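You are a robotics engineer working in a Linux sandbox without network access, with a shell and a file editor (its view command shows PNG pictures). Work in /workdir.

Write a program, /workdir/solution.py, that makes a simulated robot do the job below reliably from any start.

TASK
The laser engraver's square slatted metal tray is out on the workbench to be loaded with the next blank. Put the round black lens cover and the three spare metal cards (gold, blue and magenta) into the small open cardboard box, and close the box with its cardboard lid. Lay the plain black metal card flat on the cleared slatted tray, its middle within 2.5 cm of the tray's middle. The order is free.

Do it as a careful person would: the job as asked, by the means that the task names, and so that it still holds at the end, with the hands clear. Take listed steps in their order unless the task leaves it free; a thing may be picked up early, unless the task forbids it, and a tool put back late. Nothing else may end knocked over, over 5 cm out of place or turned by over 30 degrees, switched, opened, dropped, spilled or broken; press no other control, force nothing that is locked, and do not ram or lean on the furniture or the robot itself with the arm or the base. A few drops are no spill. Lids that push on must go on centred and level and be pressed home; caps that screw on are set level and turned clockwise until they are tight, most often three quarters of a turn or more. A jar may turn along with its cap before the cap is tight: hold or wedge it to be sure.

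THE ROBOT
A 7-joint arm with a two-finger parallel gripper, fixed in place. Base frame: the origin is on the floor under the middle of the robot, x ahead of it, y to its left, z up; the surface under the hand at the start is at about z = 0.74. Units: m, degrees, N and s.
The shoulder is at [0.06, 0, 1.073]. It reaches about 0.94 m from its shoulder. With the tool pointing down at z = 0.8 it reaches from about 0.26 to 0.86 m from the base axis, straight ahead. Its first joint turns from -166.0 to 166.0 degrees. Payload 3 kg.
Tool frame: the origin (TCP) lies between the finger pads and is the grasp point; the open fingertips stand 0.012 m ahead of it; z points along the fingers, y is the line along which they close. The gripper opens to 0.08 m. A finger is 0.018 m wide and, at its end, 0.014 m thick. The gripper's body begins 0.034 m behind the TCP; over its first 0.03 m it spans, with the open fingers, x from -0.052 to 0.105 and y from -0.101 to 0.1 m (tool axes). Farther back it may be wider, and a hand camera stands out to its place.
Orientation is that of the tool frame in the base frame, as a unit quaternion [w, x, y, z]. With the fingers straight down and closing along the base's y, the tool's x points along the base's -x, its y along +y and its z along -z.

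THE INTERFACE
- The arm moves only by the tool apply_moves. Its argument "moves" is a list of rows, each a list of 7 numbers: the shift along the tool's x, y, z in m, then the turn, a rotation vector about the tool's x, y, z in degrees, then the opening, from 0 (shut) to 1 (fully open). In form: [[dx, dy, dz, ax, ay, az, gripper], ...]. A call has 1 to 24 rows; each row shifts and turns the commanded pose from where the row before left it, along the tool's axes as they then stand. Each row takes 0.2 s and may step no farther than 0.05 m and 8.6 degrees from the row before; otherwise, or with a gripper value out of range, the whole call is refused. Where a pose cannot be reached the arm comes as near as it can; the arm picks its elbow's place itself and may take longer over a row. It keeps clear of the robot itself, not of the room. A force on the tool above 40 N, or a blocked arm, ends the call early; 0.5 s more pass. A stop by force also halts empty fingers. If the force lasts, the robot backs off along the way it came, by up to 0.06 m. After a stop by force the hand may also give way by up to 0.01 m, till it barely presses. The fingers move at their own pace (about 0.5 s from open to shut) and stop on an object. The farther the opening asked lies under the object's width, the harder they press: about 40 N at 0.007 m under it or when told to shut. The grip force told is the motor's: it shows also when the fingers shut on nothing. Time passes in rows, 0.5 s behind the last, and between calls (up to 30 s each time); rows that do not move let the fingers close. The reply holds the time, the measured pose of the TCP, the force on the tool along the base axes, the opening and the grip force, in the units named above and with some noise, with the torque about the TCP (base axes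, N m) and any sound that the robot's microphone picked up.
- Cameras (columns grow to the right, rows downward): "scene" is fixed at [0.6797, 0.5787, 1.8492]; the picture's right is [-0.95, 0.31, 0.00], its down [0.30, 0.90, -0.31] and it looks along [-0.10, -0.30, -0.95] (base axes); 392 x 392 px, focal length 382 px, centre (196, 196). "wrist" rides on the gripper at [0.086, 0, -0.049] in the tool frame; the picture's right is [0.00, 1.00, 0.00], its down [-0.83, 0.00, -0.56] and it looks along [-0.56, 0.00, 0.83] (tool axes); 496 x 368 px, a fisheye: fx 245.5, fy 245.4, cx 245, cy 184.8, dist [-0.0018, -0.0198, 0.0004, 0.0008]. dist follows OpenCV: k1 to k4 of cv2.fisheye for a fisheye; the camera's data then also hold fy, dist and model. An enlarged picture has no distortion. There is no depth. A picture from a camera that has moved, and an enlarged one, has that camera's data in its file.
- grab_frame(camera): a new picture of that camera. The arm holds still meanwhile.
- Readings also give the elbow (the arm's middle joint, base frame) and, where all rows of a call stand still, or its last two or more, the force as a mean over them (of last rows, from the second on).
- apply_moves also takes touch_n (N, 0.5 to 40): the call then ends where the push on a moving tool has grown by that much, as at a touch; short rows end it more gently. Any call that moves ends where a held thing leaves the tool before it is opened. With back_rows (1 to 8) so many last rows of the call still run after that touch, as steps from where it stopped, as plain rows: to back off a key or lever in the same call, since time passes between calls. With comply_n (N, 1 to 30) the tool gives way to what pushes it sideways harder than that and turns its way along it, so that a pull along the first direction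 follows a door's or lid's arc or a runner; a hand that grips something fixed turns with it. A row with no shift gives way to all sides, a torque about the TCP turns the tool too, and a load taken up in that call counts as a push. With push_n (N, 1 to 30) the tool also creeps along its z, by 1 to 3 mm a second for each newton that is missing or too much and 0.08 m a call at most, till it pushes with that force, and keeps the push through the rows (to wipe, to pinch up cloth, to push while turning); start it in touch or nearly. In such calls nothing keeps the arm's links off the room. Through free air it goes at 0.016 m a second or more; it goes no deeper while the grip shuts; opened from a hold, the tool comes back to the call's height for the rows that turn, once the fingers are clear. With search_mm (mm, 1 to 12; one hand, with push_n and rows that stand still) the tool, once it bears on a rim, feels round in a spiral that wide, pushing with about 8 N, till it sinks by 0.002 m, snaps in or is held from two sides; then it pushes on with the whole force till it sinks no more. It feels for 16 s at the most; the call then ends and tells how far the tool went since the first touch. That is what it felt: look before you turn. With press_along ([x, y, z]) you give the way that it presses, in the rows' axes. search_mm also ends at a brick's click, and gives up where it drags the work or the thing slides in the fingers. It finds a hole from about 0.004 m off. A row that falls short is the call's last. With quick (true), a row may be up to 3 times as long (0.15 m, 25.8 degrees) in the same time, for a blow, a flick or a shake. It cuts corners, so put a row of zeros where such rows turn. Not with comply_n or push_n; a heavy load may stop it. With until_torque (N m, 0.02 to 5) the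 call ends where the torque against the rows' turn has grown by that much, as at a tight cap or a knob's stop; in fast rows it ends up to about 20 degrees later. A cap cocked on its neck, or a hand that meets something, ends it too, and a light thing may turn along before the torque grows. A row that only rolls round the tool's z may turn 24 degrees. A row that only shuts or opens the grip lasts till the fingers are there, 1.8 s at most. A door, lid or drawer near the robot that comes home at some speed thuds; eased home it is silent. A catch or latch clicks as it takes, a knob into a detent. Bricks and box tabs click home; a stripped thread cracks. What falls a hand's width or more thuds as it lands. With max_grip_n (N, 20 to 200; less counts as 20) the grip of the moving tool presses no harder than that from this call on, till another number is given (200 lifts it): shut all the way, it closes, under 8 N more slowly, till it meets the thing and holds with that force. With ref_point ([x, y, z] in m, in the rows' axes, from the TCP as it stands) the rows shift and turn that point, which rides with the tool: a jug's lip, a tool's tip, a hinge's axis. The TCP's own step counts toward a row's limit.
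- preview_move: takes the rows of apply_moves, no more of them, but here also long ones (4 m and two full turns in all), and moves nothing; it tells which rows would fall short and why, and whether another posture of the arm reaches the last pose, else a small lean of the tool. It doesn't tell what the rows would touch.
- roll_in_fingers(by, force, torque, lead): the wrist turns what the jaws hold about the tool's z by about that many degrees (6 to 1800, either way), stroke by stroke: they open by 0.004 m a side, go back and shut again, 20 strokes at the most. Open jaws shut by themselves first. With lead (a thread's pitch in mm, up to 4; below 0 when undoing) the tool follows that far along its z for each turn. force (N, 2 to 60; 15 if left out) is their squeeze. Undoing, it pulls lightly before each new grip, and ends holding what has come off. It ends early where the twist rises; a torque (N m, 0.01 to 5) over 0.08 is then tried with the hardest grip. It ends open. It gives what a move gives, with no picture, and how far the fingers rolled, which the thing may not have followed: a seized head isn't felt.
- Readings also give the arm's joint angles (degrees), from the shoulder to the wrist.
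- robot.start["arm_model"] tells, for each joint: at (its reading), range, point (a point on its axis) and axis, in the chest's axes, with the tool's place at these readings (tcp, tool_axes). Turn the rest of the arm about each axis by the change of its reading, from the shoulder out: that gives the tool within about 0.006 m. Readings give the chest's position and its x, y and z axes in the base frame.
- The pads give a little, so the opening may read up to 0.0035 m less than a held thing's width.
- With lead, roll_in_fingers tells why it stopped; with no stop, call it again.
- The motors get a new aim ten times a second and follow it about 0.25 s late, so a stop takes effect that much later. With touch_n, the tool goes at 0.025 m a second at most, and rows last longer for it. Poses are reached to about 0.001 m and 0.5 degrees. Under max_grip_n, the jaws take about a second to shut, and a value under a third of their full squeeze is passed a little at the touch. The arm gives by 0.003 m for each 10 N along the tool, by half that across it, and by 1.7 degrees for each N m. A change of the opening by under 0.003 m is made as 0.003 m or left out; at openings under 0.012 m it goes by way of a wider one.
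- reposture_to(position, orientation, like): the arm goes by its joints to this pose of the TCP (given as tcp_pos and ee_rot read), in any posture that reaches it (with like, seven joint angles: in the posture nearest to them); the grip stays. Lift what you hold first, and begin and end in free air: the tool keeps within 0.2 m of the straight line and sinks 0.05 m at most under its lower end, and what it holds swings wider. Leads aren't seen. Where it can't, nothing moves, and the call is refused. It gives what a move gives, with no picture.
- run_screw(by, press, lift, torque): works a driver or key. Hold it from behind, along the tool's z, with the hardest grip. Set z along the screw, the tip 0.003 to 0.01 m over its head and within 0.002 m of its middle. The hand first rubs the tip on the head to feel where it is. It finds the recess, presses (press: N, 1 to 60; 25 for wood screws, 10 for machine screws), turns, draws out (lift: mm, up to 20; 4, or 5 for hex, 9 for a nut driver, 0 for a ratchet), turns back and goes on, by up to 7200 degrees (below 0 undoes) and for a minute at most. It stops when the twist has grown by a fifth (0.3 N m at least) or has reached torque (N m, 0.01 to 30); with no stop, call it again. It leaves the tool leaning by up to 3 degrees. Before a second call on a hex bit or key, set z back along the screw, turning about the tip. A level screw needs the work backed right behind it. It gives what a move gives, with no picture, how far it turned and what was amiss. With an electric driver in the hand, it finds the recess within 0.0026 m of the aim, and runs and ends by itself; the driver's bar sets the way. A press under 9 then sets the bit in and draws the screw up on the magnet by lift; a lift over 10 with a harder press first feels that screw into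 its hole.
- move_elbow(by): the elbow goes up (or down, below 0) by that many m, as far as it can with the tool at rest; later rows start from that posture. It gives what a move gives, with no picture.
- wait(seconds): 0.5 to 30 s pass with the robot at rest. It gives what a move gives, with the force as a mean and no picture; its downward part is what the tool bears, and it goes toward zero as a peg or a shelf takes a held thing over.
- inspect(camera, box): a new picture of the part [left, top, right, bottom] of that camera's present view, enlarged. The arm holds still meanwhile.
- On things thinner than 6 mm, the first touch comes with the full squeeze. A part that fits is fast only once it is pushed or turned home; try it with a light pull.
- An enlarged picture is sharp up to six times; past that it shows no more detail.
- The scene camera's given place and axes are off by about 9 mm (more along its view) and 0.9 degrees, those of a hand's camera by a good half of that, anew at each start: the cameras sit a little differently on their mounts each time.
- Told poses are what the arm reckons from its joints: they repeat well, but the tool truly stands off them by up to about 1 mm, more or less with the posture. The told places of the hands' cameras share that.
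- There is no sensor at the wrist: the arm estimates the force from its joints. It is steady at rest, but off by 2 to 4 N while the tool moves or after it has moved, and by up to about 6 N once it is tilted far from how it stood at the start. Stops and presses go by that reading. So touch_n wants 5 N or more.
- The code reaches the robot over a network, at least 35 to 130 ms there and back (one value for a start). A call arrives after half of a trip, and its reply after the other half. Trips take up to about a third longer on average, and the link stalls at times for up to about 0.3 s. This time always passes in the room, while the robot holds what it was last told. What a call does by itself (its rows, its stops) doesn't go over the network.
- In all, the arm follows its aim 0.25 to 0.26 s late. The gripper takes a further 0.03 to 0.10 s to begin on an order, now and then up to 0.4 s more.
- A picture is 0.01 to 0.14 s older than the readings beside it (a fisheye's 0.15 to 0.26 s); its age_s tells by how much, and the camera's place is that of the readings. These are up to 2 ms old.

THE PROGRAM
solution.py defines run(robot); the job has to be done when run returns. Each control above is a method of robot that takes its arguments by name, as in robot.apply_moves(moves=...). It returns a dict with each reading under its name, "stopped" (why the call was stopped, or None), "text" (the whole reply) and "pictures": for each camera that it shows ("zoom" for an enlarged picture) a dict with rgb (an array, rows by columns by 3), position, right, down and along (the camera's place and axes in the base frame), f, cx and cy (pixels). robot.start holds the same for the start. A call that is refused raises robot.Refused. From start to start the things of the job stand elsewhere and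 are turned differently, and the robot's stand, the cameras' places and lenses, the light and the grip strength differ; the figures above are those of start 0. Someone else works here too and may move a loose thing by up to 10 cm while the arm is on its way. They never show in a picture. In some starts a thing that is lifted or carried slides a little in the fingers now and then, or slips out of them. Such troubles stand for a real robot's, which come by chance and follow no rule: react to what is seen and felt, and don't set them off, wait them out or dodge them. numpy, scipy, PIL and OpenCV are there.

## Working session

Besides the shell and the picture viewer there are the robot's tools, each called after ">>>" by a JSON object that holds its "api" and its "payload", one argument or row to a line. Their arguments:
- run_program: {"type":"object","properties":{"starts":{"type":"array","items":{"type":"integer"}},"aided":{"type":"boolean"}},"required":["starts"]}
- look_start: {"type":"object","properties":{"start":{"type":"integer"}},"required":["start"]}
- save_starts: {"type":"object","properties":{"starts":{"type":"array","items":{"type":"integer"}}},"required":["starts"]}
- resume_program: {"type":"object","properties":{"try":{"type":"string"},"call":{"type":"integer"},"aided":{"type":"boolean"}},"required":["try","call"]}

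Start 0 reads:
clock: 0.0
tcp_pos: [0.4487, 0.0256, 1.0505]
ee_rot: [0.0, 0.0, 1.0, 0.0]
ft_force: [0.0, 0.0, 0.0]
wrist_torque: [0.0, 0.0, 0.0]
width: 0.08
finger_force: 0.1
joint angles: [3.5, -26.5, 0.3, 148.7, 0.2, 57.8, 3.7]
elbow: [-0.007, -0.004, 1.3931]
chest position: [0.0, -0.0, 1.0728]
chest axes: [[1.0, 0.0, 0.0], [0.0, 1.0, 0.0], [0.0, 0.0, 1.0]]
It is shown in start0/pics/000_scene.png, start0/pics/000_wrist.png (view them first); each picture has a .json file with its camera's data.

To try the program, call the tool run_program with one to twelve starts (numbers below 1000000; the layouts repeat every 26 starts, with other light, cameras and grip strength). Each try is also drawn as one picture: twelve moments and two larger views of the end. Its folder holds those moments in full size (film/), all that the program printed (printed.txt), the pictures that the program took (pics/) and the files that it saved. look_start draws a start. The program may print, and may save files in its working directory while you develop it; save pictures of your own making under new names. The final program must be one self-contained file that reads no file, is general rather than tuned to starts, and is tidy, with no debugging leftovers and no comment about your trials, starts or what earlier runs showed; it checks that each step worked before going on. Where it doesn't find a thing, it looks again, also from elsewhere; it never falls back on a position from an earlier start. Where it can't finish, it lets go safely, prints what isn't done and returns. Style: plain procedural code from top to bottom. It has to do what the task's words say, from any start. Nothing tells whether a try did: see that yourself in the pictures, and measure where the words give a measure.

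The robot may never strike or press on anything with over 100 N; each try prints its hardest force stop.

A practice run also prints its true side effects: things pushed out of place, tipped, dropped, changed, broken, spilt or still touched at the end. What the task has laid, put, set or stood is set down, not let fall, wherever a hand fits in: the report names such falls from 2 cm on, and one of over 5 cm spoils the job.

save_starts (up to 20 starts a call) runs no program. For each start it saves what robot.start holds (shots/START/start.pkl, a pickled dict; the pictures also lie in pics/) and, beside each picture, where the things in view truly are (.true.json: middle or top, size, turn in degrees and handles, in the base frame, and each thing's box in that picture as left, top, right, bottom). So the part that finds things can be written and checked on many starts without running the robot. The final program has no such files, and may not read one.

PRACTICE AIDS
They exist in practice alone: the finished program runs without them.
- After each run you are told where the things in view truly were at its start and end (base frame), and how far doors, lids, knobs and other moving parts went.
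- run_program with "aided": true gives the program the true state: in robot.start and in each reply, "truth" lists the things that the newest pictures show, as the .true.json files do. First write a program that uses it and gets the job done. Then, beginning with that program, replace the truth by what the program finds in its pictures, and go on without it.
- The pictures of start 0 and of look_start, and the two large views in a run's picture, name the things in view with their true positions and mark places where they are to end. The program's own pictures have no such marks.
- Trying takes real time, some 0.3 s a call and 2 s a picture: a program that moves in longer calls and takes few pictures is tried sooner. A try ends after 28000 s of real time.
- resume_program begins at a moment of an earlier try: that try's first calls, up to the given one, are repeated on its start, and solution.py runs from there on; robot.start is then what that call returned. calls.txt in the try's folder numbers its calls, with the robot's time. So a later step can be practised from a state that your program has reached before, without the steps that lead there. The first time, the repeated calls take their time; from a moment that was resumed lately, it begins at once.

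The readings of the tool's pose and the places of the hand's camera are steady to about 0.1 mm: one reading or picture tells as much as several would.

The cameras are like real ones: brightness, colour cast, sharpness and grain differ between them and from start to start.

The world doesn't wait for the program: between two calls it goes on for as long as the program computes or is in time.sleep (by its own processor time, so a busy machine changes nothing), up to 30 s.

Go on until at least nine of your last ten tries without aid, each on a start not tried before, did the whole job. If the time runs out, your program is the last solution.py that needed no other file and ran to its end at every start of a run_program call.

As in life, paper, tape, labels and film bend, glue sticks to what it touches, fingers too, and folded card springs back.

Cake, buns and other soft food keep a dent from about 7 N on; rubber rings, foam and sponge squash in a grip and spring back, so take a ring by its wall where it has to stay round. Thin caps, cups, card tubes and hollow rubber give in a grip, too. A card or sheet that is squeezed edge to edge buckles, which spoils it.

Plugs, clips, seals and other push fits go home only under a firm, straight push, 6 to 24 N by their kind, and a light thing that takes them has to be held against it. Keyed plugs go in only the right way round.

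```bash
cd /workdir; ls -laR . | head -50; cat start0/pics/*.json; nproc; free -g; python3 -c "import cv2, scipy, numpy; print(cv2.__version__, scipy.__version__, numpy.__version__)"
```

```text
.:
total 16
drwxr-xr-x  4 agent agent 4096 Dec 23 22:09 .
drwxr-xr-x 22 root  root  4096 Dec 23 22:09 ..
drwxr-xr-x  2 agent agent 4096 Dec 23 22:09 pics
drwxr-xr-x  3 agent agent 4096 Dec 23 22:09 start0

./pics:
total 8
drwxr-xr-x 2 agent agent 4096 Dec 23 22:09 .
drwxr-xr-x 4 agent agent 4096 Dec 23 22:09 ..

./start0:
total 12
drwxr-xr-x 3 agent agent 4096 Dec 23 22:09 .
drwxr-xr-x 4 agent agent 4096 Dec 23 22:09 ..
drwxr-xr-x 2 agent agent 4096 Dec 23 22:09 pics

./start0/pics:
total 512
drwxr-xr-x 2 agent agent   4096 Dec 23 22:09 .
drwxr-xr-x 3 agent agent   4096 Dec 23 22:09 ..
-rw-r--r-- 1 agent agent    198 Jan  1  1970 000_scene.json
-rw-r--r-- 1 agent agent 253898 Jan  1  1970 000_scene.png
-rw-r--r-- 1 agent agent    273 Jan  1  1970 000_wrist.json
-rw-r--r-- 1 agent agent 252780 Jan  1  1970 000_wrist.png
{"position": [0.6797, 0.5787, 1.8492], "right": [-0.9506, 0.3104, 0.0], "down": [0.2951, 0.9036, -0.3106], "along": [-0.0964, -0.2953, -0.9505], "f": 381.8, "cx": 196.0, "cy": 196.0, "age_s": 0.027}{"position": [0.3631, 0.0253, 1.0998], "right": [0.0003, 1.0, 0.0001], "down": [0.8272, -0.0002, 0.5619], "along": [0.5619, -0.0001, -0.8272], "f": 245.5, "cx": 245.0, "cy": 184.8, "fy": 245.4, "dist": [-0.0018, -0.0198, 0.0004, 0.0008], "model": "fisheye", "age_s": 0.235}2
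               total        used        free      shared  buff/cache   available
Mem:               3           0           3           0           0           3
Swap:              0           0           0
4.12.0 1.16.1 2.3.5
```

View /workdir/start0/pics/000_scene.png

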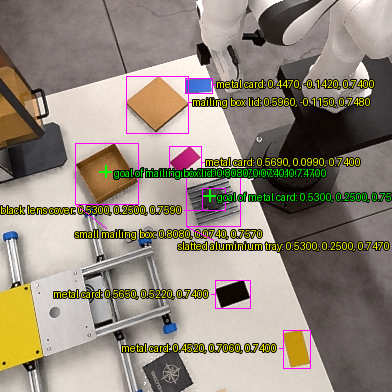

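View /workdir/start0/pics/000_wrist.png

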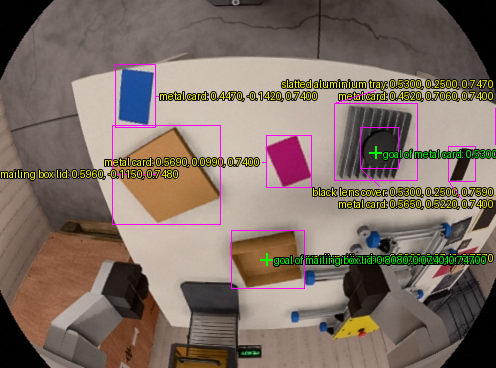

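>>> {"api": "save_starts", "payload": {
  "starts": [0,1,2,3,4,5,6,7,8,9,10,11,12,13,14,15,16,17,18,19]
}}

```text
shots/0: start.pkl, pics/000_scene.true.json, pics/000_wrist.true.json
shots/1: start.pkl, pics/000_scene.true.json, pics/000_wrist.true.json
shots/2: start.pkl, pics/000_scene.true.json, pics/000_wrist.true.json
shots/3: start.pkl, pics/000_scene.true.json, pics/000_wrist.true.json
shots/4: start.pkl, pics/000_scene.true.json, pics/000_wrist.true.json
shots/5: start.pkl, pics/000_scene.true.json, pics/000_wrist.true.json
shots/6: start.pkl, pics/000_scene.true.json, pics/000_wrist.true.json
shots/7: start.pkl, pics/000_scene.true.json, pics/000_wrist.true.json
shots/8: start.pkl, pics/000_scene.true.json, pics/000_wrist.true.json
shots/9: start.pkl, pics/000_scene.true.json, pics/000_wrist.true.json
shots/10: start.pkl, pics/000_scene.true.json, pics/000_wrist.true.json
shots/11: start.pkl, pics/000_scene.true.json, pics/000_wrist.true.json
shots/12: start.pkl, pics/000_scene.true.json, pics/000_wrist.true.json
shots/13: start.pkl, pics/000_scene.true.json, pics/000_wrist.true.json
shots/14: start.pkl, pics/000_scene.true.json, pics/000_wrist.true.json
shots/15: start.pkl, pics/000_scene.true.json, pics/000_wrist.true.json
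shots/16: start.pkl, pics/000_scene.true.json, pics/000_wrist.true.json
shots/17: start.pkl, pics/000_scene.true.json, pics/000_wrist.true.json
shots/18: start.pkl, pics/000_scene.true.json, pics/000_wrist.true.json
shots/19: start.pkl, pics/000_scene.true.json, pics/000_wrist.true.json
```

>>> {"api": "save_starts", "payload": {
  "starts": [20,21,22,23,24,25]
}}

```text
shots/20: start.pkl, pics/000_scene.true.json, pics/000_wrist.true.json
shots/21: start.pkl, pics/000_scene.true.json, pics/000_wrist.true.json
shots/22: start.pkl, pics/000_scene.true.json, pics/000_wrist.true.json
shots/23: start.pkl, pics/000_scene.true.json, pics/000_wrist.true.json
shots/24: start.pkl, pics/000_scene.true.json, pics/000_wrist.true.json
shots/25: start.pkl, pics/000_scene.true.json, pics/000_wrist.true.json
```

```bash
cd /workdir; ls shots/0 shots/0/pics; cat shots/0/pics/000_scene.true.json; echo; cat shots/0/pics/000_wrist.true.json; python3 -c "
import pickle
d=pickle.load(open('shots/0/start.pkl','rb'))
for k,v in d.items():
    if k=='pictures':
        for c,p in v.items(): print(c,{kk:(vv if kk!='rgb' else vv.shape) for kk,vv in p.items()})
    else: print(k,v)
"
```

```text
shots/0:
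pics
start.pkl

shots/0/pics:
000_scene.json
000_scene.png
000_scene.true.json
000_wrist.json
000_wrist.png
000_wrist.true.json
{"time_s": 0.0, "things": [{"name": "black lens cover", "centre": [0.53, 0.25, 0.759], "size": [0.067, 0.067, 0.008], "yaw": -90.0, "tilt": 0, "foot_top_z": [0.755, 0.763], "box": [202, 188, 225, 210]}, {"name": "small mailing box", "centre": [0.808, 0.074, 0.757], "size": [0.135, 0.135, 0.035], "yaw": -166.0, "tilt": 0, "foot_top_z": [0.74, 0.775], "box": [75, 143, 138, 204]}, {"name": "metal card", "centre": [0.452, 0.706, 0.74], "size": [0.054, 0.086, 0.001], "yaw": 173.0, "tilt": 0, "foot_top_z": [0.74, 0.741], "box": [283, 330, 310, 368]}, {"name": "metal card", "centre": [0.569, 0.099, 0.74], "size": [0.054, 0.086, 0.001], "yaw": -66.0, "tilt": 0, "foot_top_z": [0.74, 0.741], "box": [169, 146, 201, 174]}, {"name": "metal card", "centre": [0.447, -0.142, 0.74], "size": [0.054, 0.086, 0.001], "yaw": 75.0, "tilt": 0, "foot_top_z": [0.74, 0.741], "box": [185, 78, 212, 93]}, {"name": "mailing box lid", "centre": [0.596, -0.115, 0.748], "size": [0.143, 0.143, 0.016], "yaw": -64.0, "tilt": 0, "foot_top_z": [0.74, 0.756], "box": [126, 76, 188, 133]}, {"name": "metal card", "centre": [0.565, 0.522, 0.74], "size": [0.054, 0.086, 0.001], "yaw": -90.0, "tilt": 0, "foot_top_z": [0.74, 0.741], "box": [215, 280, 250, 308]}, {"name": "slatted laser bed", "top": [0.53, 0.25, 0.755], "size": [0.12, 0.12], "yaw": -89.0}, {"name": "slatted aluminium tray", "centre": [0.53, 0.25, 0.747], "size": [0.125, 0.128, 0.015], "yaw": -90.0, "tilt": 0, "foot_top_z": [0.74, 0.755], "box": [186, 176, 240, 226]}]}
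{"time_s": 0.0, "things": [{"name": "black lens cover", "centre": [0.53, 0.25, 0.759], "size": [0.067, 0.067, 0.008], "yaw": -90.0, "tilt": 0, "foot_top_z": [0.755, 0.763], "box": [360, 127, 398, 168]}, {"name": "small mailing box", "centre": [0.808, 0.074, 0.757], "size": [0.135, 0.135, 0.035], "yaw": -166.0, "tilt": 0, "foot_top_z": [0.74, 0.775], "box": [231, 230, 304, 288]}, {"name": "metal card", "centre": [0.452, 0.706, 0.74], "size": [0.054, 0.086, 0.001], "yaw": 173.0, "tilt": 0, "foot_top_z": [0.74, 0.741], "box": [495, 113, 512, 144]}, {"name": "metal card", "centre": [0.569, 0.099, 0.74], "size": [0.054, 0.086, 0.001], "yaw": -66.0, "tilt": 0, "foot_top_z": [0.74, 0.741], "box": [266, 135, 311, 187]}, {"name": "metal card", "centre": [0.447, -0.142, 0.74], "size": [0.054, 0.086, 0.001], "yaw": 75.0, "tilt": 0, "foot_top_z": [0.74, 0.741], "box": [115, 64, 155, 127]}, {"name": "mailing box lid", "centre": [0.596, -0.115, 0.748], "size": [0.143, 0.143, 0.016], "yaw": -64.0, "tilt": 0, "foot_top_z": [0.74, 0.756], "box": [112, 125, 220, 224]}, {"name": "metal card", "centre": [0.565, 0.522, 0.74], "size": [0.054, 0.086, 0.001], "yaw": -90.0, "tilt": 0, "foot_top_z": [0.74, 0.741], "box": [448, 146, 475, 181]}, {"name": "slatted laser bed", "top": [0.53, 0.25, 0.755], "size": [0.12, 0.12], "yaw": -89.0}, {"name": "slatted aluminium tray", "centre": [0.53, 0.25, 0.747], "size": [0.125, 0.128, 0.015], "yaw": -90.0, "tilt": 0, "foot_top_z": [0.74, 0.755], "box": [334, 103, 417, 180]}]}stopped None
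text clock: 0.0
tcp_pos: [0.4487, 0.0256, 1.0505]
ee_rot: [0.0, 0.0, 1.0, 0.0]
ft_force: [0.0, 0.0, 0.0]
wrist_torque: [0.0, 0.0, 0.0]
width: 0.08
finger_force: 0.1
joint angles: [3.5, -26.5, 0.3, 148.7, 0.2, 57.8, 3.7]
elbow: [-0.007, -0.004, 1.3931]
chest position: [0.0, -0.0, 1.0728]
chest axes: [[1.0, 0.0, 0.0], [0.0, 1.0, 0.0], [0.0, 0.0, 1.0]]
clock 0.0
tcp_pos [0.4487, 0.0256, 1.0505]
ee_rot [0.0, 0.0, 1.0, 0.0]
ft_force [0.0, 0.0, 0.0]
wrist_torque [0.0, 0.0, 0.0]
width 0.08
finger_force 0.1
joint angles [3.5, -26.5, 0.3, 148.7, 0.2, 57.8, 3.7]
elbow [-0.007, -0.004, 1.3931]
chest position [0.0, -0.0, 1.0728]
chest axes [[1.0, 0.0, 0.0], [0.0, 1.0, 0.0], [0.0, 0.0, 1.0]]
scene {'position': array([0.6797, 0.5787, 1.8492]), 'right': array([-0.9506,  0.3104,  0.    ]), 'down': array([ 0.2951,  0.9036, -0.3106]), 'along': array([-0.0964, -0.2953, -0.9505]), 'f': 381.8, 'cx': 196.0, 'cy': 196.0, 'age_s': 0.027, 'rgb': (392, 392, 3)}
wrist {'position': array([0.3631, 0.0253, 1.0998]), 'right': array([3.e-04, 1.e+00, 1.e-04]), 'down': array([ 8.272e-01, -2.000e-04,  5.619e-01]), 'along': array([ 5.619e-01, -1.000e-04, -8.272e-01]), 'f': 245.5, 'cx': 245.0, 'cy': 184.8, 'fy': 245.4, 'dist': array([-0.0018, -0.0198,  0.0004,  0.0008]), 'model': 'fisheye', 'age_s': 0.235, 'rgb': (368, 496, 3)}
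arm_model {'at': [3.48, -26.47, 0.32, 148.71, 0.18, 57.79, 3.68], 'range': [[-164.0, 164.0], [-99.0, 99.0], [-164.0, 164.0], [6.0, 174.0], [-164.0, 164.0], [-33.0, 179.0], [-209.0, 119.0]], 'point': [[0.06, 0.0, 0.0], [0.06, 0.0, 0.0], [-0.0806, -0.0085, 0.2829], [-0.0069, -0.0036, 0.3196], [0.3611, 0.0203, 0.1846], [0.3611, 0.0203, 0.1846], [0.4489, 0.0259, 0.0775]], 'axis': [[0.0, 0.0, 1.0], [-0.0607, 0.9982, 0.0], [-0.445, -0.0271, 0.8951], [-0.0657, 0.9978, -0.0025], [0.8441, 0.0542, -0.5334], [-0.064, 0.998, 0.0002], [-0.0005, 0.0002, -1.0]], 'slides': [False, False, False, False, False, False, False], 'tcp': [0.4488, 0.026, -0.0225], 'tool_axes': [[-1.0, 0.0002, 0.0005], [0.0002, 1.0, 0.0002], [-0.0005, 0.0002, -1.0]]}
```

```bash
cd /workdir; cat > /tmp/ov.py <<'E'
import pickle, json, numpy as np, cv2
for s in range(26):
    d=pickle.load(open(f'shots/{s}/start.pkl','rb'))
    T={}
    for c in ['scene','wrist']:
        for t in json.load(open(f'shots/{s}/pics/000_{c}.true.json'))['things']:
            k=(t['name'],tuple(t.get('centre',t.get('top'))))
            T.setdefault(k,[t,''])[1]+=c[0]
    print('== start',s,d['tcp_pos'],d['ee_rot'],d['chest position'],d['pictures']['scene']['position'],d['pictures']['scene']['f'],d['pictures']['scene']['rgb'].shape, d['pictures']['wrist']['f'])
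    for k in sorted(T):
        t,c=T[k]
        if t['name']=='slatted laser bed': continue
        p=k[1]
        print('   %-24s'%k[0],p,t['size'],t['yaw'],t.get('tilt'),c,'r=%.2f'%np.hypot(p[0]-.06,p[1]))
E
python3 /tmp/ov.py
cat > /tmp/mont.py <<'E'
import pickle, numpy as np, cv2
for c,n,per in [('scene',4,12),('wrist',3,9)]:
    ims=[]
    for s in range(26):
        d=pickle.load(open(f'shots/{s}/start.pkl','rb'))
        im=d['pictures'][c]['rgb'][:,:,::-1].copy()
        cv2.putText(im,str(s),(5,25),0,0.8,(0,0,255),2)
        ims.append(im)
    for k in range(0,26,per):
        g=ims[k:k+per]
        while len(g)%n: g.append(np.zeros_like(ims[0]))
        cv2.imwrite(f'pics/m_{c}_{k//per}.png',np.vstack([np.hstack(g[i:i+n]) for i in range(0,len(g),n)]))
E
python3 /tmp/mont.py; ls pics
```

```text
== start 0 [0.4487, 0.0256, 1.0505] [0.0, 0.0, 1.0, 0.0] [0.0, -0.0, 1.0728] [0.6797 0.5787 1.8492] 381.8 (392, 392, 3) 245.5
   black lens cover         (0.53, 0.25, 0.759) [0.067, 0.067, 0.008] -90.0 0 sw r=0.53
   mailing box lid          (0.596, -0.115, 0.748) [0.143, 0.143, 0.016] -64.0 0 sw r=0.55
   metal card               (0.447, -0.142, 0.74) [0.054, 0.086, 0.001] 75.0 0 sw r=0.41
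   metal card               (0.452, 0.706, 0.74) [0.054, 0.086, 0.001] 173.0 0 sw r=0.81
   metal card               (0.565, 0.522, 0.74) [0.054, 0.086, 0.001] -90.0 0 sw r=0.73
   metal card               (0.569, 0.099, 0.74) [0.054, 0.086, 0.001] -66.0 0 sw r=0.52
   slatted aluminium tray   (0.53, 0.25, 0.747) [0.125, 0.128, 0.015] -90.0 0 sw r=0.53
   small mailing box        (0.808, 0.074, 0.757) [0.135, 0.135, 0.035] -166.0 0 sw r=0.75
== start 1 [0.0648, 0.4144, 1.0375] [0.0, 0.0, 1.0, 0.001] [0.0001, 0.0003, 1.0731] [0.4081 0.3432 1.8581] 376.2 (392, 392, 3) 245.5
   black lens cover         (0.375, 0.516, 0.759) [0.067, 0.067, 0.008] -45.0 0 sw r=0.60
   mailing box lid          (0.73, 0.357, 0.748) [0.143, 0.143, 0.016] -74.0 0 sw r=0.76
   metal card               (0.12, 0.627, 0.74) [0.054, 0.086, 0.001] 30.0 0 sw r=0.63
   metal card               (0.172, 0.767, 0.74) [0.054, 0.086, 0.001] -45.0 0 sw r=0.78
   metal card               (0.517, 0.301, 0.74) [0.054, 0.086, 0.001] 62.0 0 sw r=0.55
   metal card               (0.672, 0.19, 0.74) [0.054, 0.086, 0.001] 33.0 0 sw r=0.64
   slatted aluminium tray   (0.375, 0.516, 0.747) [0.125, 0.128, 0.015] -45.0 0 sw r=0.60
   small mailing box        (0.608, 0.509, 0.757) [0.135, 0.135, 0.035] -45.0 0 sw r=0.75
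== start 2 [0.4092, 0.3719, 0.9979] [0.0, -0.001, 1.0, 0.0] [0.0001, 0.0001, 1.073] [0.4926 0.6811 1.8405] 358.0 (392, 392, 3) 245.5
   black lens cover         (0.268, 0.552, 0.759) [0.067, 0.067, 0.008] -45.0 0 sw r=0.59
   grey spacer              (0.391, 0.722, 0.748) [0.029, 0.028, 0.016] -45.0 0 sw r=0.79
   mailing box lid          (0.556, 0.241, 0.748) [0.143, 0.143, 0.016] -72.0 0 sw r=0.55
   metal card               (0.004, 0.843, 0.74) [0.054, 0.086, 0.001] -122.0 0 sw r=0.84
   metal card               (0.303, 0.688, 0.74) [0.054, 0.086, 0.001] -45.0 0 sw r=0.73
   metal card               (0.311, 0.403, 0.74) [0.054, 0.086, 0.001] -127.0 0 sw r=0.47
   metal card               (0.455, 0.369, 0.74) [0.054, 0.086, 0.001] -10.0 0 sw r=0.54
   slatted aluminium tray   (0.268, 0.552, 0.747) [0.125, 0.128, 0.015] -45.0 0 sw r=0.59
   small mailing box        (0.631, 0.52, 0.757) [0.135, 0.135, 0.035] 48.0 0 sw r=0.77
== start 3 [0.2658, 0.4319, 0.9922] [0.0, -0.001, 1.0, 0.001] [-0.0002, -0.0, 1.0731] [0.2489 0.4801 1.9319] 312.8 (392, 392, 3) 245.5
   black lens cover         (0.375, 0.516, 0.759) [0.067, 0.067, 0.008] -45.0 0 sw r=0.60
   grey spacer              (0.497, 0.687, 0.748) [0.029, 0.028, 0.016] -45.0 0 sw r=0.81
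   mailing box lid          (0.764, 0.302, 0.748) [0.143, 0.143, 0.016] -45.0 0 sw r=0.77
   metal card               (0.015, 0.841, 0.74) [0.054, 0.086, 0.001] -65.0 0 sw r=0.84
   metal card               (0.218, 0.75, 0.74) [0.054, 0.086, 0.001] -45.0 0 sw r=0.77
   metal card               (0.563, 0.272, 0.74) [0.054, 0.086, 0.001] -35.0 0 sw r=0.57
   metal card               (0.649, 0.217, 0.74) [0.054, 0.086, 0.001] -117.0 0 sw r=0.63
   slatted aluminium tray   (0.375, 0.516, 0.747) [0.125, 0.128, 0.015] -45.0 0 sw r=0.60
   small mailing box        (0.631, 0.504, 0.757) [0.135, 0.135, 0.035] -22.0 0 sw r=0.76
== start 4 [0.3961, 0.2462, 1.0594] [0.001, 0.0, 1.0, -0.001] [0.0, -0.0001, 1.0729] [ 0.6893 -0.0472  1.8583] 347.7 (392, 392, 3) 245.5
   black lens cover         (0.63, 0.15, 0.759) [0.067, 0.067, 0.008] -90.0 0 sw r=0.59
   mailing box lid          (0.71, -0.28, 0.748) [0.143, 0.143, 0.016] -33.0 0 sw r=0.71
   metal card               (0.594, 0.369, 0.74) [0.054, 0.086, 0.001] -90.0 0 sw r=0.65
   metal card               (0.62, 0.033, 0.74) [0.054, 0.086, 0.001] -102.0 0 sw r=0.56
   metal card               (0.652, -0.134, 0.74) [0.054, 0.086, 0.001] -95.0 0 sw r=0.61
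   metal card               (0.74, 0.465, 0.74) [0.054, 0.086, 0.001] -167.0 0 sw r=0.82
   slatted aluminium tray   (0.63, 0.15, 0.747) [0.125, 0.128, 0.015] -90.0 0 sw r=0.59
   small mailing box        (0.849, -0.058, 0.757) [0.135, 0.135, 0.035] 167.0 0 sw r=0.79
== start 5 [0.4736, -0.103, 0.9952] [-0.001, 0.0, 1.0, 0.0] [-0.0, -0.0, 1.073] [ 0.8606 -0.0451  1.808 ] 329.8 (392, 392, 3) 245.5
   black lens cover         (0.63, 0.15, 0.759) [0.067, 0.067, 0.008] -90.0 0 sw r=0.59
   mailing box lid          (0.595, -0.242, 0.748) [0.143, 0.143, 0.016] -96.0 0 sw r=0.59
   metal card               (0.543, 0.344, 0.74) [0.054, 0.086, 0.001] -90.0 0 sw r=0.59
   metal card               (0.556, 0.008, 0.74) [0.054, 0.086, 0.001] -68.0 0 sw r=0.50
   metal card               (0.602, -0.102, 0.74) [0.054, 0.086, 0.001] -163.0 0 sw r=0.55
   metal card               (0.721, 0.557, 0.74) [0.054, 0.086, 0.001] 33.0 0 sw r=0.86
   slatted aluminium tray   (0.63, 0.15, 0.747) [0.125, 0.128, 0.015] -90.0 0 sw r=0.59
   small mailing box        (0.809, -0.109, 0.757) [0.135, 0.135, 0.035] 137.0 0 sw r=0.76
== start 6 [0.0155, 0.5502, 1.0139] [0.0, 0.0, 1.0, 0.0] [0.0001, -0.0001, 1.0731] [0.3756 0.5355 1.7719] 381.2 (392, 392, 3) 245.5
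   black lens cover         (0.304, 0.516, 0.759) [0.067, 0.067, 0.008] -45.0 0 sw r=0.57
   mailing box lid          (0.587, 0.255, 0.748) [0.143, 0.143, 0.016] 17.0 0 sw r=0.59
   metal card               (0.227, 0.621, 0.74) [0.054, 0.086, 0.001] -163.0 0 sw r=0.64
   metal card               (0.291, 0.706, 0.74) [0.054, 0.086, 0.001] -45.0 0 sw r=0.74
   metal card               (0.363, 0.392, 0.74) [0.054, 0.086, 0.001] -116.0 0 sw r=0.50
   metal card               (0.511, 0.424, 0.74) [0.054, 0.086, 0.001] -119.0 0 sw r=0.62
   slatted aluminium tray   (0.304, 0.516, 0.747) [0.125, 0.128, 0.015] -45.0 0 sw r=0.57
   small mailing box        (0.643, 0.532, 0.757) [0.135, 0.135, 0.035] -59.0 0 sw r=0.79
== start 7 [0.5085, -0.1037, 1.0539] [0.0, 0.0, 1.0, 0.0] [-0.0, -0.0, 1.0732] [ 0.6845 -0.5147  1.9173] 350.5 (392, 392, 3) 245.5
   black lens cover         (0.587, -0.304, 0.759) [0.067, 0.067, 0.008] -135.0 0 sw r=0.61
   mailing box lid          (0.385, -0.704, 0.748) [0.143, 0.143, 0.016] -113.0 0 sw r=0.78
   metal card               (0.252, -0.614, 0.74) [0.054, 0.086, 0.001] 170.0 0 sw r=0.64
   metal card               (0.426, -0.412, 0.74) [0.054, 0.086, 0.001] -167.0 0 sw r=0.55
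   metal card               (0.807, -0.19, 0.74) [0.054, 0.086, 0.001] -135.0 0 sw r=0.77
   metal card               (0.929, -0.017, 0.74) [0.054, 0.086, 0.001] 112.0 0 sw r=0.87
   slatted aluminium tray   (0.587, -0.304, 0.747) [0.125, 0.128, 0.015] -135.0 0 sw r=0.61
   small mailing box        (0.576, -0.579, 0.757) [0.135, 0.135, 0.035] -67.0 0 sw r=0.78
== start 8 [0.1191, 0.4529, 1.0008] [0.001, -0.001, 1.0, 0.0] [-0.0, 0.0, 1.073] [0.6073 0.1897 1.807 ] 358.4 (392, 392, 3) 245.5
   black lens cover         (0.339, 0.41, 0.759) [0.067, 0.067, 0.008] -45.0 0 sw r=0.50
   grey spacer              (0.462, 0.581, 0.748) [0.029, 0.028, 0.016] -45.0 0 sw r=0.71
   mailing box lid          (0.652, 0.214, 0.748) [0.143, 0.143, 0.016] -146.0 0 sw r=0.63
   metal card               (0.082, 0.792, 0.74) [0.054, 0.086, 0.001] 62.0 0 sw r=0.79
   metal card               (0.143, 0.701, 0.74) [0.054, 0.086, 0.001] -45.0 0 sw r=0.71
   metal card               (0.448, 0.274, 0.74) [0.054, 0.086, 0.001] 111.0 0 sw r=0.47
   metal card               (0.485, 0.16, 0.74) [0.054, 0.086, 0.001] 73.0 0 sw r=0.45
   slatted aluminium tray   (0.339, 0.41, 0.747) [0.125, 0.128, 0.015] -45.0 0 sw r=0.50
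   small mailing box        (0.634, 0.442, 0.757) [0.135, 0.135, 0.035] 140.0 0 sw r=0.72
== start 9 [0.3942, 0.3969, 0.9884] [0.0, 0.0, 1.0, -0.001] [0.0001, 0.0001, 1.073] [0.3339 0.497  1.8541] 388.1 (392, 392, 3) 245.5
   black lens cover         (0.339, 0.339, 0.759) [0.067, 0.067, 0.008] -45.0 0 sw r=0.44
   grey spacer              (0.462, 0.51, 0.748) [0.029, 0.028, 0.016] -45.0 0 sw r=0.65
   grey spacer              (0.504, 0.552, 0.748) [0.029, 0.028, 0.016] -45.0 0 sw r=0.71
   mailing box lid          (0.668, 0.046, 0.748) [0.143, 0.143, 0.016] -111.0 0 sw r=0.61
   metal card               (0.086, 0.571, 0.74) [0.054, 0.086, 0.001] -5.0 0 sw r=0.57
   metal card               (0.256, 0.447, 0.74) [0.054, 0.086, 0.001] -45.0 0 sw r=0.49
   metal card               (0.462, 0.095, 0.74) [0.054, 0.086, 0.001] -153.0 0 sw r=0.41
   metal card               (0.495, 0.214, 0.74) [0.054, 0.086, 0.001] 155.0 0 sw r=0.48
   slatted aluminium tray   (0.339, 0.339, 0.747) [0.125, 0.128, 0.015] -45.0 0 sw r=0.44
   small mailing box        (0.701, 0.38, 0.757) [0.135, 0.135, 0.035] -30.0 0 sw r=0.75
== start 10 [0.3695, 0.3289, 1.0793] [0.0, -0.001, 1.0, 0.0] [-0.0001, -0.0001, 1.073] [0.4143 0.3746 1.9188] 316.6 (392, 392, 3) 245.5
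   black lens cover         (0.339, 0.481, 0.759) [0.067, 0.067, 0.008] -45.0 0 sw r=0.56
   mailing box lid          (0.729, 0.24, 0.748) [0.143, 0.143, 0.016] -21.0 0 sw r=0.71
   metal card               (0.0, 0.717, 0.74) [0.054, 0.086, 0.001] -45.0 0 sw r=0.72
   metal card               (0.246, 0.625, 0.74) [0.054, 0.086, 0.001] 102.0 0 sw r=0.65
   metal card               (0.53, 0.26, 0.74) [0.054, 0.086, 0.001] 105.0 0 sw r=0.54
   metal card               (0.578, 0.141, 0.74) [0.054, 0.086, 0.001] 165.0 0 sw r=0.54
   slatted aluminium tray   (0.339, 0.481, 0.747) [0.125, 0.128, 0.015] -45.0 0 sw r=0.56
   small mailing box        (0.636, 0.469, 0.757) [0.135, 0.135, 0.035] 110.0 0 sw r=0.74
== start 11 [0.1264, 0.3721, 1.0082] [0.0, 0.0, 1.0, 0.0] [-0.0, -0.0, 1.0731] [0.2351 0.6083 1.7748] 354.4 (392, 392, 3) 245.5
   black lens cover         (0.269, 0.481, 0.759) [0.067, 0.067, 0.008] -45.0 0 sw r=0.52
   mailing box lid          (0.584, 0.235, 0.748) [0.143, 0.143, 0.016] 45.0 0 sw r=0.57
   metal card               (0.076, 0.662, 0.74) [0.054, 0.086, 0.001] -119.0 0 sw r=0.66
   metal card               (0.18, 0.719, 0.74) [0.054, 0.086, 0.001] -45.0 0 sw r=0.73
   metal card               (0.327, 0.334, 0.74) [0.054, 0.086, 0.001] -70.0 0 sw r=0.43
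   metal card               (0.41, 0.29, 0.74) [0.054, 0.086, 0.001] -72.0 0 sw r=0.45
   slatted aluminium tray   (0.269, 0.481, 0.747) [0.125, 0.128, 0.015] -45.0 0 sw r=0.52
   small mailing box        (0.642, 0.502, 0.757) [0.135, 0.135, 0.035] -45.0 0 sw r=0.77
== start 12 [0.4006, 0.0658, 1.0322] [0.0, 0.0, 1.0, 0.0] [-0.0001, 0.0001, 1.0728] [ 0.643  -0.0493  1.8793] 385.3 (392, 392, 3) 245.5
   black lens cover         (0.63, 0.15, 0.759) [0.067, 0.067, 0.008] -90.0 0 sw r=0.59
   mailing box lid          (0.633, -0.123, 0.748) [0.143, 0.143, 0.016] 89.0 0 sw r=0.59
   metal card               (0.552, 0.633, 0.74) [0.054, 0.086, 0.001] 119.0 0 sw r=0.80
   metal card               (0.59, -0.266, 0.74) [0.054, 0.086, 0.001] -73.0 0 sw r=0.59
   metal card               (0.676, 0.349, 0.74) [0.054, 0.086, 0.001] -90.0 0 sw r=0.71
   metal card               (0.708, 0.029, 0.74) [0.054, 0.086, 0.001] 122.0 0 sw r=0.65
   slatted aluminium tray   (0.63, 0.15, 0.747) [0.125, 0.128, 0.015] -90.0 0 sw r=0.59
   small mailing box        (0.866, -0.083, 0.757) [0.135, 0.135, 0.035] 83.0 0 sw r=0.81
== start 13 [0.4436, 0.3114, 1.0324] [0.0, 0.0, 1.0, 0.0] [0.0, 0.0001, 1.0729] [0.7252 0.5039 1.7086] 359.2 (392, 392, 3) 245.5
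   black lens cover         (0.339, 0.552, 0.759) [0.067, 0.067, 0.008] -45.0 0 sw r=0.62
   mailing box lid          (0.621, 0.246, 0.748) [0.143, 0.143, 0.016] 44.0 0 sw r=0.61
   metal card               (0.193, 0.603, 0.74) [0.054, 0.086, 0.001] -45.0 0 sw r=0.62
   metal card               (0.275, 0.74, 0.74) [0.054, 0.086, 0.001] -177.0 0 sw r=0.77
   metal card               (0.402, 0.351, 0.74) [0.054, 0.086, 0.001] -123.0 0 sw r=0.49
   metal card               (0.708, 0.349, 0.74) [0.054, 0.086, 0.001] -145.0 0 sw r=0.74
   slatted aluminium tray   (0.339, 0.552, 0.747) [0.125, 0.128, 0.015] -45.0 0 sw r=0.62
   small mailing box        (0.649, 0.525, 0.757) [0.135, 0.135, 0.035] 101.0 0 sw r=0.79
== start 14 [0.4213, 0.2401, 1.0563] [0.0, -0.001, 1.0, -0.001] [-0.0001, -0.0, 1.0731] [0.5799 0.872  1.8268] 343.2 (392, 392, 3) 245.5
   black lens cover         (0.339, 0.552, 0.759) [0.067, 0.067, 0.008] -45.0 0 sw r=0.62
   mailing box lid          (0.715, 0.279, 0.748) [0.143, 0.143, 0.016] -49.0 0 sw r=0.71
   metal card               (0.038, 0.851, 0.74) [0.054, 0.086, 0.001] 101.0 0 sw r=0.85
   metal card               (0.203, 0.704, 0.74) [0.054, 0.086, 0.001] -45.0 0 sw r=0.72
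   metal card               (0.468, 0.413, 0.74) [0.054, 0.086, 0.001] 42.0 0 sw r=0.58
   metal card               (0.54, 0.28, 0.74) [0.054, 0.086, 0.001] 121.0 0 sw r=0.56
   slatted aluminium tray   (0.339, 0.552, 0.747) [0.125, 0.128, 0.015] -45.0 0 sw r=0.62
   small mailing box        (0.63, 0.557, 0.757) [0.135, 0.135, 0.035] 24.0 0 sw r=0.80
== start 15 [0.1937, 0.4386, 1.0128] [0.0, 0.0, 1.0, 0.0] [0.0001, 0.0, 1.0729] [0.6482 0.3372 1.8388] 400.2 (392, 392, 3) 245.5
   black lens cover         (0.269, 0.481, 0.759) [0.067, 0.067, 0.008] -45.0 0 sw r=0.52
   grey spacer              (0.392, 0.651, 0.748) [0.029, 0.028, 0.016] -45.0 0 sw r=0.73
   grey spacer              (0.433, 0.693, 0.748) [0.029, 0.028, 0.016] -45.0 0 sw r=0.79
   mailing box lid          (0.661, 0.255, 0.748) [0.143, 0.143, 0.016] -62.0 0 sw r=0.65
   metal card               (0.098, 0.525, 0.74) [0.054, 0.086, 0.001] -45.0 0 sw r=0.53
   metal card               (0.118, 0.815, 0.74) [0.054, 0.086, 0.001] -95.0 0 sw r=0.82
   metal card               (0.32, 0.308, 0.74) [0.054, 0.086, 0.001] -136.0 0 sw r=0.40
   metal card               (0.476, 0.25, 0.74) [0.054, 0.086, 0.001] 146.0 0 sw r=0.49
   slatted aluminium tray   (0.269, 0.481, 0.747) [0.125, 0.128, 0.015] -45.0 0 sw r=0.52
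   small mailing box        (0.541, 0.452, 0.757) [0.135, 0.135, 0.035] -128.0 0 sw r=0.66
== start 16 [0.5288, 0.0288, 0.9939] [0.0, -0.001, 1.0, 0.0] [0.0002, 0.0001, 1.073] [0.2432 0.7868 1.7907] 406.2 (392, 392, 3) 245.5
   black lens cover         (0.375, 0.587, 0.759) [0.067, 0.067, 0.008] -45.0 0 sw r=0.67
   mailing box lid          (0.742, 0.389, 0.748) [0.143, 0.143, 0.016] -45.0 0 sw r=0.79
   metal card               (0.131, 0.706, 0.74) [0.054, 0.086, 0.001] 25.0 0 sw r=0.71
   metal card               (0.295, 0.83, 0.74) [0.054, 0.086, 0.001] -45.0 0 sw r=0.86
   metal card               (0.475, 0.385, 0.74) [0.054, 0.086, 0.001] 121.0 0 sw r=0.57
   metal card               (0.569, 0.335, 0.74) [0.054, 0.086, 0.001] -40.0 0 sw r=0.61
   small mailing box        (0.679, 0.58, 0.757) [0.135, 0.135, 0.035] -68.0 0 sw r=0.85
== start 17 [0.116, 0.512, 1.0043] [0.0, -0.001, 1.0, 0.001] [-0.0001, 0.0, 1.0729] [0.3024 0.4498 1.883 ] 313.9 (392, 392, 3) 245.5
   black lens cover         (0.41, 0.552, 0.759) [0.067, 0.067, 0.008] -45.0 0 sw r=0.65
   mailing box lid          (0.679, 0.203, 0.748) [0.143, 0.143, 0.016] 139.0 0 sw r=0.65
   metal card               (0.063, 0.776, 0.74) [0.054, 0.086, 0.001] 123.0 0 sw r=0.78
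   metal card               (0.33, 0.629, 0.74) [0.054, 0.086, 0.001] -45.0 0 sw r=0.68
   metal card               (0.465, 0.451, 0.74) [0.054, 0.086, 0.001] -35.0 0 sw r=0.61
   metal card               (0.6, 0.323, 0.74) [0.054, 0.086, 0.001] 108.0 0 sw r=0.63
   slatted aluminium tray   (0.41, 0.552, 0.747) [0.125, 0.128, 0.015] -45.0 0 sw r=0.65
   small mailing box        (0.803, 0.389, 0.757) [0.135, 0.135, 0.035] 39.0 0 sw r=0.84
== start 18 [-0.0155, 0.4107, 1.0496] [-0.001, 0.001, 1.0, 0.0] [0.0, 0.0, 1.073] [0.6888 0.4765 1.8124] 348.1 (392, 392, 3) 245.5
   black lens cover         (0.304, 0.516, 0.759) [0.067, 0.067, 0.008] -45.0 0 sw r=0.57
   mailing box lid          (0.67, 0.245, 0.748) [0.143, 0.143, 0.016] -128.0 0 sw r=0.66
   metal card               (0.066, 0.654, 0.74) [0.054, 0.086, 0.001] -45.0 0 sw r=0.65
   metal card               (0.234, 0.757, 0.74) [0.054, 0.086, 0.001] 19.0 0 sw r=0.78
   metal card               (0.419, 0.456, 0.74) [0.054, 0.086, 0.001] -151.0 0 sw r=0.58
   metal card               (0.545, 0.407, 0.74) [0.054, 0.086, 0.001] -44.0 0 sw r=0.63
   small mailing box        (0.641, 0.561, 0.757) [0.135, 0.135, 0.035] 114.0 0 sw r=0.81
== start 19 [0.2124, 0.5156, 1.065] [0.0, 0.0, 1.0, 0.0] [0.0001, 0.0001, 1.0731] [0.504  0.4623 1.801 ] 384.5 (392, 392, 3) 245.5
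   black lens cover         (0.304, 0.516, 0.759) [0.067, 0.067, 0.008] -45.0 0 sw r=0.57
   grey spacer              (0.427, 0.687, 0.748) [0.029, 0.028, 0.016] -45.0 0 sw r=0.78
   mailing box lid          (0.704, 0.313, 0.748) [0.143, 0.143, 0.016] -49.0 0 sw r=0.72
   metal card               (0.147, 0.656, 0.74) [0.054, 0.086, 0.001] 55.0 0 sw r=0.66
   metal card               (0.211, 0.614, 0.74) [0.054, 0.086, 0.001] -45.0 0 sw r=0.63
   metal card               (0.409, 0.449, 0.74) [0.054, 0.086, 0.001] -132.0 0 sw r=0.57
   metal card               (0.552, 0.161, 0.74) [0.054, 0.086, 0.001] 151.0 0 sw r=0.52
   slatted aluminium tray   (0.304, 0.516, 0.747) [0.125, 0.128, 0.015] -45.0 0 sw r=0.57
   small mailing box        (0.635, 0.584, 0.757) [0.135, 0.135, 0.035] -114.0 0 sw r=0.82
== start 20 [0.069, 0.5305, 0.9943] [0.0, 0.0, 1.0, 0.0] [-0.0, -0.0, 1.073] [0.3876 0.4311 1.744 ] 382.1 (392, 392, 3) 245.5
   black lens cover         (0.304, 0.587, 0.759) [0.067, 0.067, 0.008] -45.0 0 sw r=0.64
   mailing box lid          (0.612, 0.341, 0.748) [0.143, 0.143, 0.016] -40.0 0 sw r=0.65
   metal card               (0.238, 0.702, 0.74) [0.054, 0.086, 0.001] 70.0 0 sw r=0.72
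   metal card               (0.306, 0.76, 0.74) [0.054, 0.086, 0.001] -45.0 0 sw r=0.80
   metal card               (0.424, 0.423, 0.74) [0.054, 0.086, 0.001] -141.0 0 sw r=0.56
   metal card               (0.467, 0.354, 0.74) [0.054, 0.086, 0.001] -45.0 0 sw r=0.54
   slatted aluminium tray   (0.304, 0.587, 0.747) [0.125, 0.128, 0.015] -45.0 0 sw r=0.64
   small mailing box        (0.664, 0.555, 0.757) [0.135, 0.135, 0.035] -140.0 0 sw r=0.82
== start 21 [0.1899, 0.5027, 0.9928] [0.0, 0.0, 1.0, 0.0] [0.0001, -0.0001, 1.0731] [0.7078 0.2819 1.8074] 370.1 (392, 392, 3) 245.5
   black lens cover         (0.339, 0.339, 0.759) [0.067, 0.067, 0.008] -45.0 0 sw r=0.44
m_scene_0.png
m_scene_1.png
m_scene_2.png
m_wrist_0.png
m_wrist_1.png
m_wrist_2.pngTraceback (most recent call last):
  File "/tmp/ov.py", line 14, in <module>
    print('   %-24s'%k[0],p,t['size'],t['yaw'],t.get('tilt'),c,'r=%.2f'%np.hypot(p[0]-.06,p[1]))
                            ~^^^^^^^^
KeyError: 'size'
```

```bash
cd /workdir; sed -i "s/t\['size'\],t\['yaw'\]/t.get('size'),t.get('yaw'),t if 'size' not in t else ''/; s/range(26)/range(21,26)/" /tmp/ov.py; python3 /tmp/ov.py
```

```text
== start 21 [0.1899, 0.5027, 0.9928] [0.0, 0.0, 1.0, 0.0] [0.0001, -0.0001, 1.0731] [0.7078 0.2819 1.8074] 370.1 (392, 392, 3) 245.5
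   black lens cover         (0.339, 0.339, 0.759) [0.067, 0.067, 0.008] -45.0  0 sw r=0.44
   bubble wrap sleeve       (0.235, 0.823, 0.74) None None {'name': 'bubble wrap sleeve', 'centre': [0.235, 0.823, 0.74], 'corners': [[0.327, 0.837, 0.74], [0.228, 0.917, 0.74], [0.143, 0.81, 0.74], [0.242, 0.73, 0.74]], 'top_z': 0.74, 'own_corners': [[0.143, 0.81, 0.74], [0.242, 0.73, 0.74], [0.327, 0.837, 0.74], [0.228, 0.917, 0.74]], 'lies_open': 1.0, 'box': [346, 154, 390, 204]} None sw r=0.84
   engraved slate coaster   (0.233, 0.819, 0.743) [0.1, 0.1, 0.006] -34.0  0 sw r=0.84
   grey spacer              (0.462, 0.51, 0.748) [0.029, 0.028, 0.016] -45.0  0 sw r=0.65
   grey spacer              (0.504, 0.552, 0.748) [0.029, 0.028, 0.016] -45.0  0 sw r=0.71
   mailing box lid          (0.629, 0.055, 0.748) [0.143, 0.143, 0.016] -163.0  0 sw r=0.57
   metal card               (0.152, 0.716, 0.74) [0.054, 0.086, 0.001] 169.0  0 sw r=0.72
   metal card               (0.157, 0.382, 0.74) [0.054, 0.086, 0.001] -45.0  0 sw r=0.39
   metal card               (0.439, 0.192, 0.74) [0.054, 0.086, 0.001] -16.0  0 sw r=0.42
   metal card               (0.502, 0.106, 0.74) [0.054, 0.086, 0.001] -45.0  0 sw r=0.45
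   slatted aluminium tray   (0.339, 0.339, 0.747) [0.125, 0.128, 0.015] -45.0  0 sw r=0.44
   small mailing box        (0.646, 0.346, 0.757) [0.135, 0.135, 0.035] 157.0  0 sw r=0.68
== start 22 [0.4248, 0.0832, 1.0546] [-0.001, 0.0, 1.0, -0.001] [-0.0001, -0.0001, 1.0729] [0.0864 0.5688 1.7633] 376.4 (392, 392, 3) 245.5
   black lens cover         (0.304, 0.516, 0.759) [0.067, 0.067, 0.008] -45.0  0 sw r=0.57
   mailing box lid          (0.601, 0.228, 0.748) [0.143, 0.143, 0.016] 103.0  0 sw r=0.59
   metal card               (0.18, 0.785, 0.74) [0.054, 0.086, 0.001] 146.0  0 sw r=0.79
   metal card               (0.187, 0.596, 0.74) [0.054, 0.086, 0.001] -45.0  0 sw r=0.61
   metal card               (0.395, 0.405, 0.74) [0.054, 0.086, 0.001] -72.0  0 sw r=0.53
   metal card               (0.474, 0.367, 0.74) [0.054, 0.086, 0.001] -30.0  0 sw r=0.55
   small mailing box        (0.561, 0.512, 0.757) [0.135, 0.135, 0.035] -150.0  0 sw r=0.72
== start 23 [0.2381, 0.3578, 1.0308] [0.0, 0.0, 1.0, 0.0] [-0.0001, -0.0, 1.0729] [0.2894 0.5415 1.8488] 369.4 (392, 392, 3) 245.5
   black lens cover         (0.375, 0.516, 0.759) [0.067, 0.067, 0.008] -45.0  0 sw r=0.60
   mailing box lid          (0.701, 0.297, 0.748) [0.143, 0.143, 0.016] 42.0  0 sw r=0.71
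   metal card               (0.074, 0.742, 0.74) [0.054, 0.086, 0.001] -67.0  0 sw r=0.74
   metal card               (0.297, 0.635, 0.74) [0.054, 0.086, 0.001] -45.0  0 sw r=0.68
   metal card               (0.512, 0.316, 0.74) [0.054, 0.086, 0.001] -60.0  0 sw r=0.55
   metal card               (0.591, 0.236, 0.74) [0.054, 0.086, 0.001] 47.0  0 sw r=0.58
   slatted aluminium tray   (0.375, 0.516, 0.747) [0.125, 0.128, 0.015] -45.0  0 sw r=0.60
   small mailing box        (0.653, 0.512, 0.757) [0.135, 0.135, 0.035] 119.0  0 sw r=0.78
== start 24 [0.3576, 0.1632, 1.0537] [0.0, 0.0, 1.0, 0.0] [0.0001, -0.0001, 1.0731] [0.1708 0.3911 1.8613] 351.3 (392, 392, 3) 245.5
   black lens cover         (0.339, 0.552, 0.759) [0.067, 0.067, 0.008] -45.0  0 sw r=0.62
   mailing box lid          (0.675, 0.275, 0.748) [0.143, 0.143, 0.016] -77.0  0 sw r=0.67
   metal card               (0.113, 0.865, 0.74) [0.054, 0.086, 0.001] -107.0  0 sw r=0.87
   metal card               (0.258, 0.641, 0.74) [0.054, 0.086, 0.001] -45.0  0 sw r=0.67
   metal card               (0.457, 0.395, 0.74) [0.054, 0.086, 0.001] -179.0  0 sw r=0.56
   metal card               (0.502, 0.318, 0.74) [0.054, 0.086, 0.001] -45.0  0 sw r=0.54
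   small mailing box        (0.624, 0.533, 0.757) [0.135, 0.135, 0.035] 33.0  0 sw r=0.78
== start 25 [0.3673, 0.4225, 1.0498] [0.0, 0.0, 1.0, 0.0] [-0.0001, -0.0, 1.0729] [0.56   0.5343 1.7751] 412.4 (392, 392, 3) 245.5
   black lens cover         (0.339, 0.552, 0.759) [0.067, 0.067, 0.008] -45.0  0 sw r=0.62
   grey spacer              (0.462, 0.722, 0.748) [0.029, 0.028, 0.016] -45.0  0 sw r=0.83
   mailing box lid          (0.624, 0.211, 0.748) [0.143, 0.143, 0.016] 124.0  0 sw r=0.60
   metal card               (0.168, 0.587, 0.74) [0.054, 0.086, 0.001] -45.0  0 sw r=0.60
   metal card               (0.329, 0.728, 0.74) [0.054, 0.086, 0.001] 174.0  0 sw r=0.78
   metal card               (0.419, 0.361, 0.74) [0.054, 0.086, 0.001] -52.0  0 sw r=0.51
   metal card               (0.467, 0.446, 0.74) [0.054, 0.086, 0.001] -149.0  0 sw r=0.60
   slatted aluminium tray   (0.339, 0.552, 0.747) [0.125, 0.128, 0.015] -45.0  0 sw r=0.62
   small mailing box        (0.639, 0.525, 0.757) [0.135, 0.135, 0.035] 133.0  0 sw r=0.78
```

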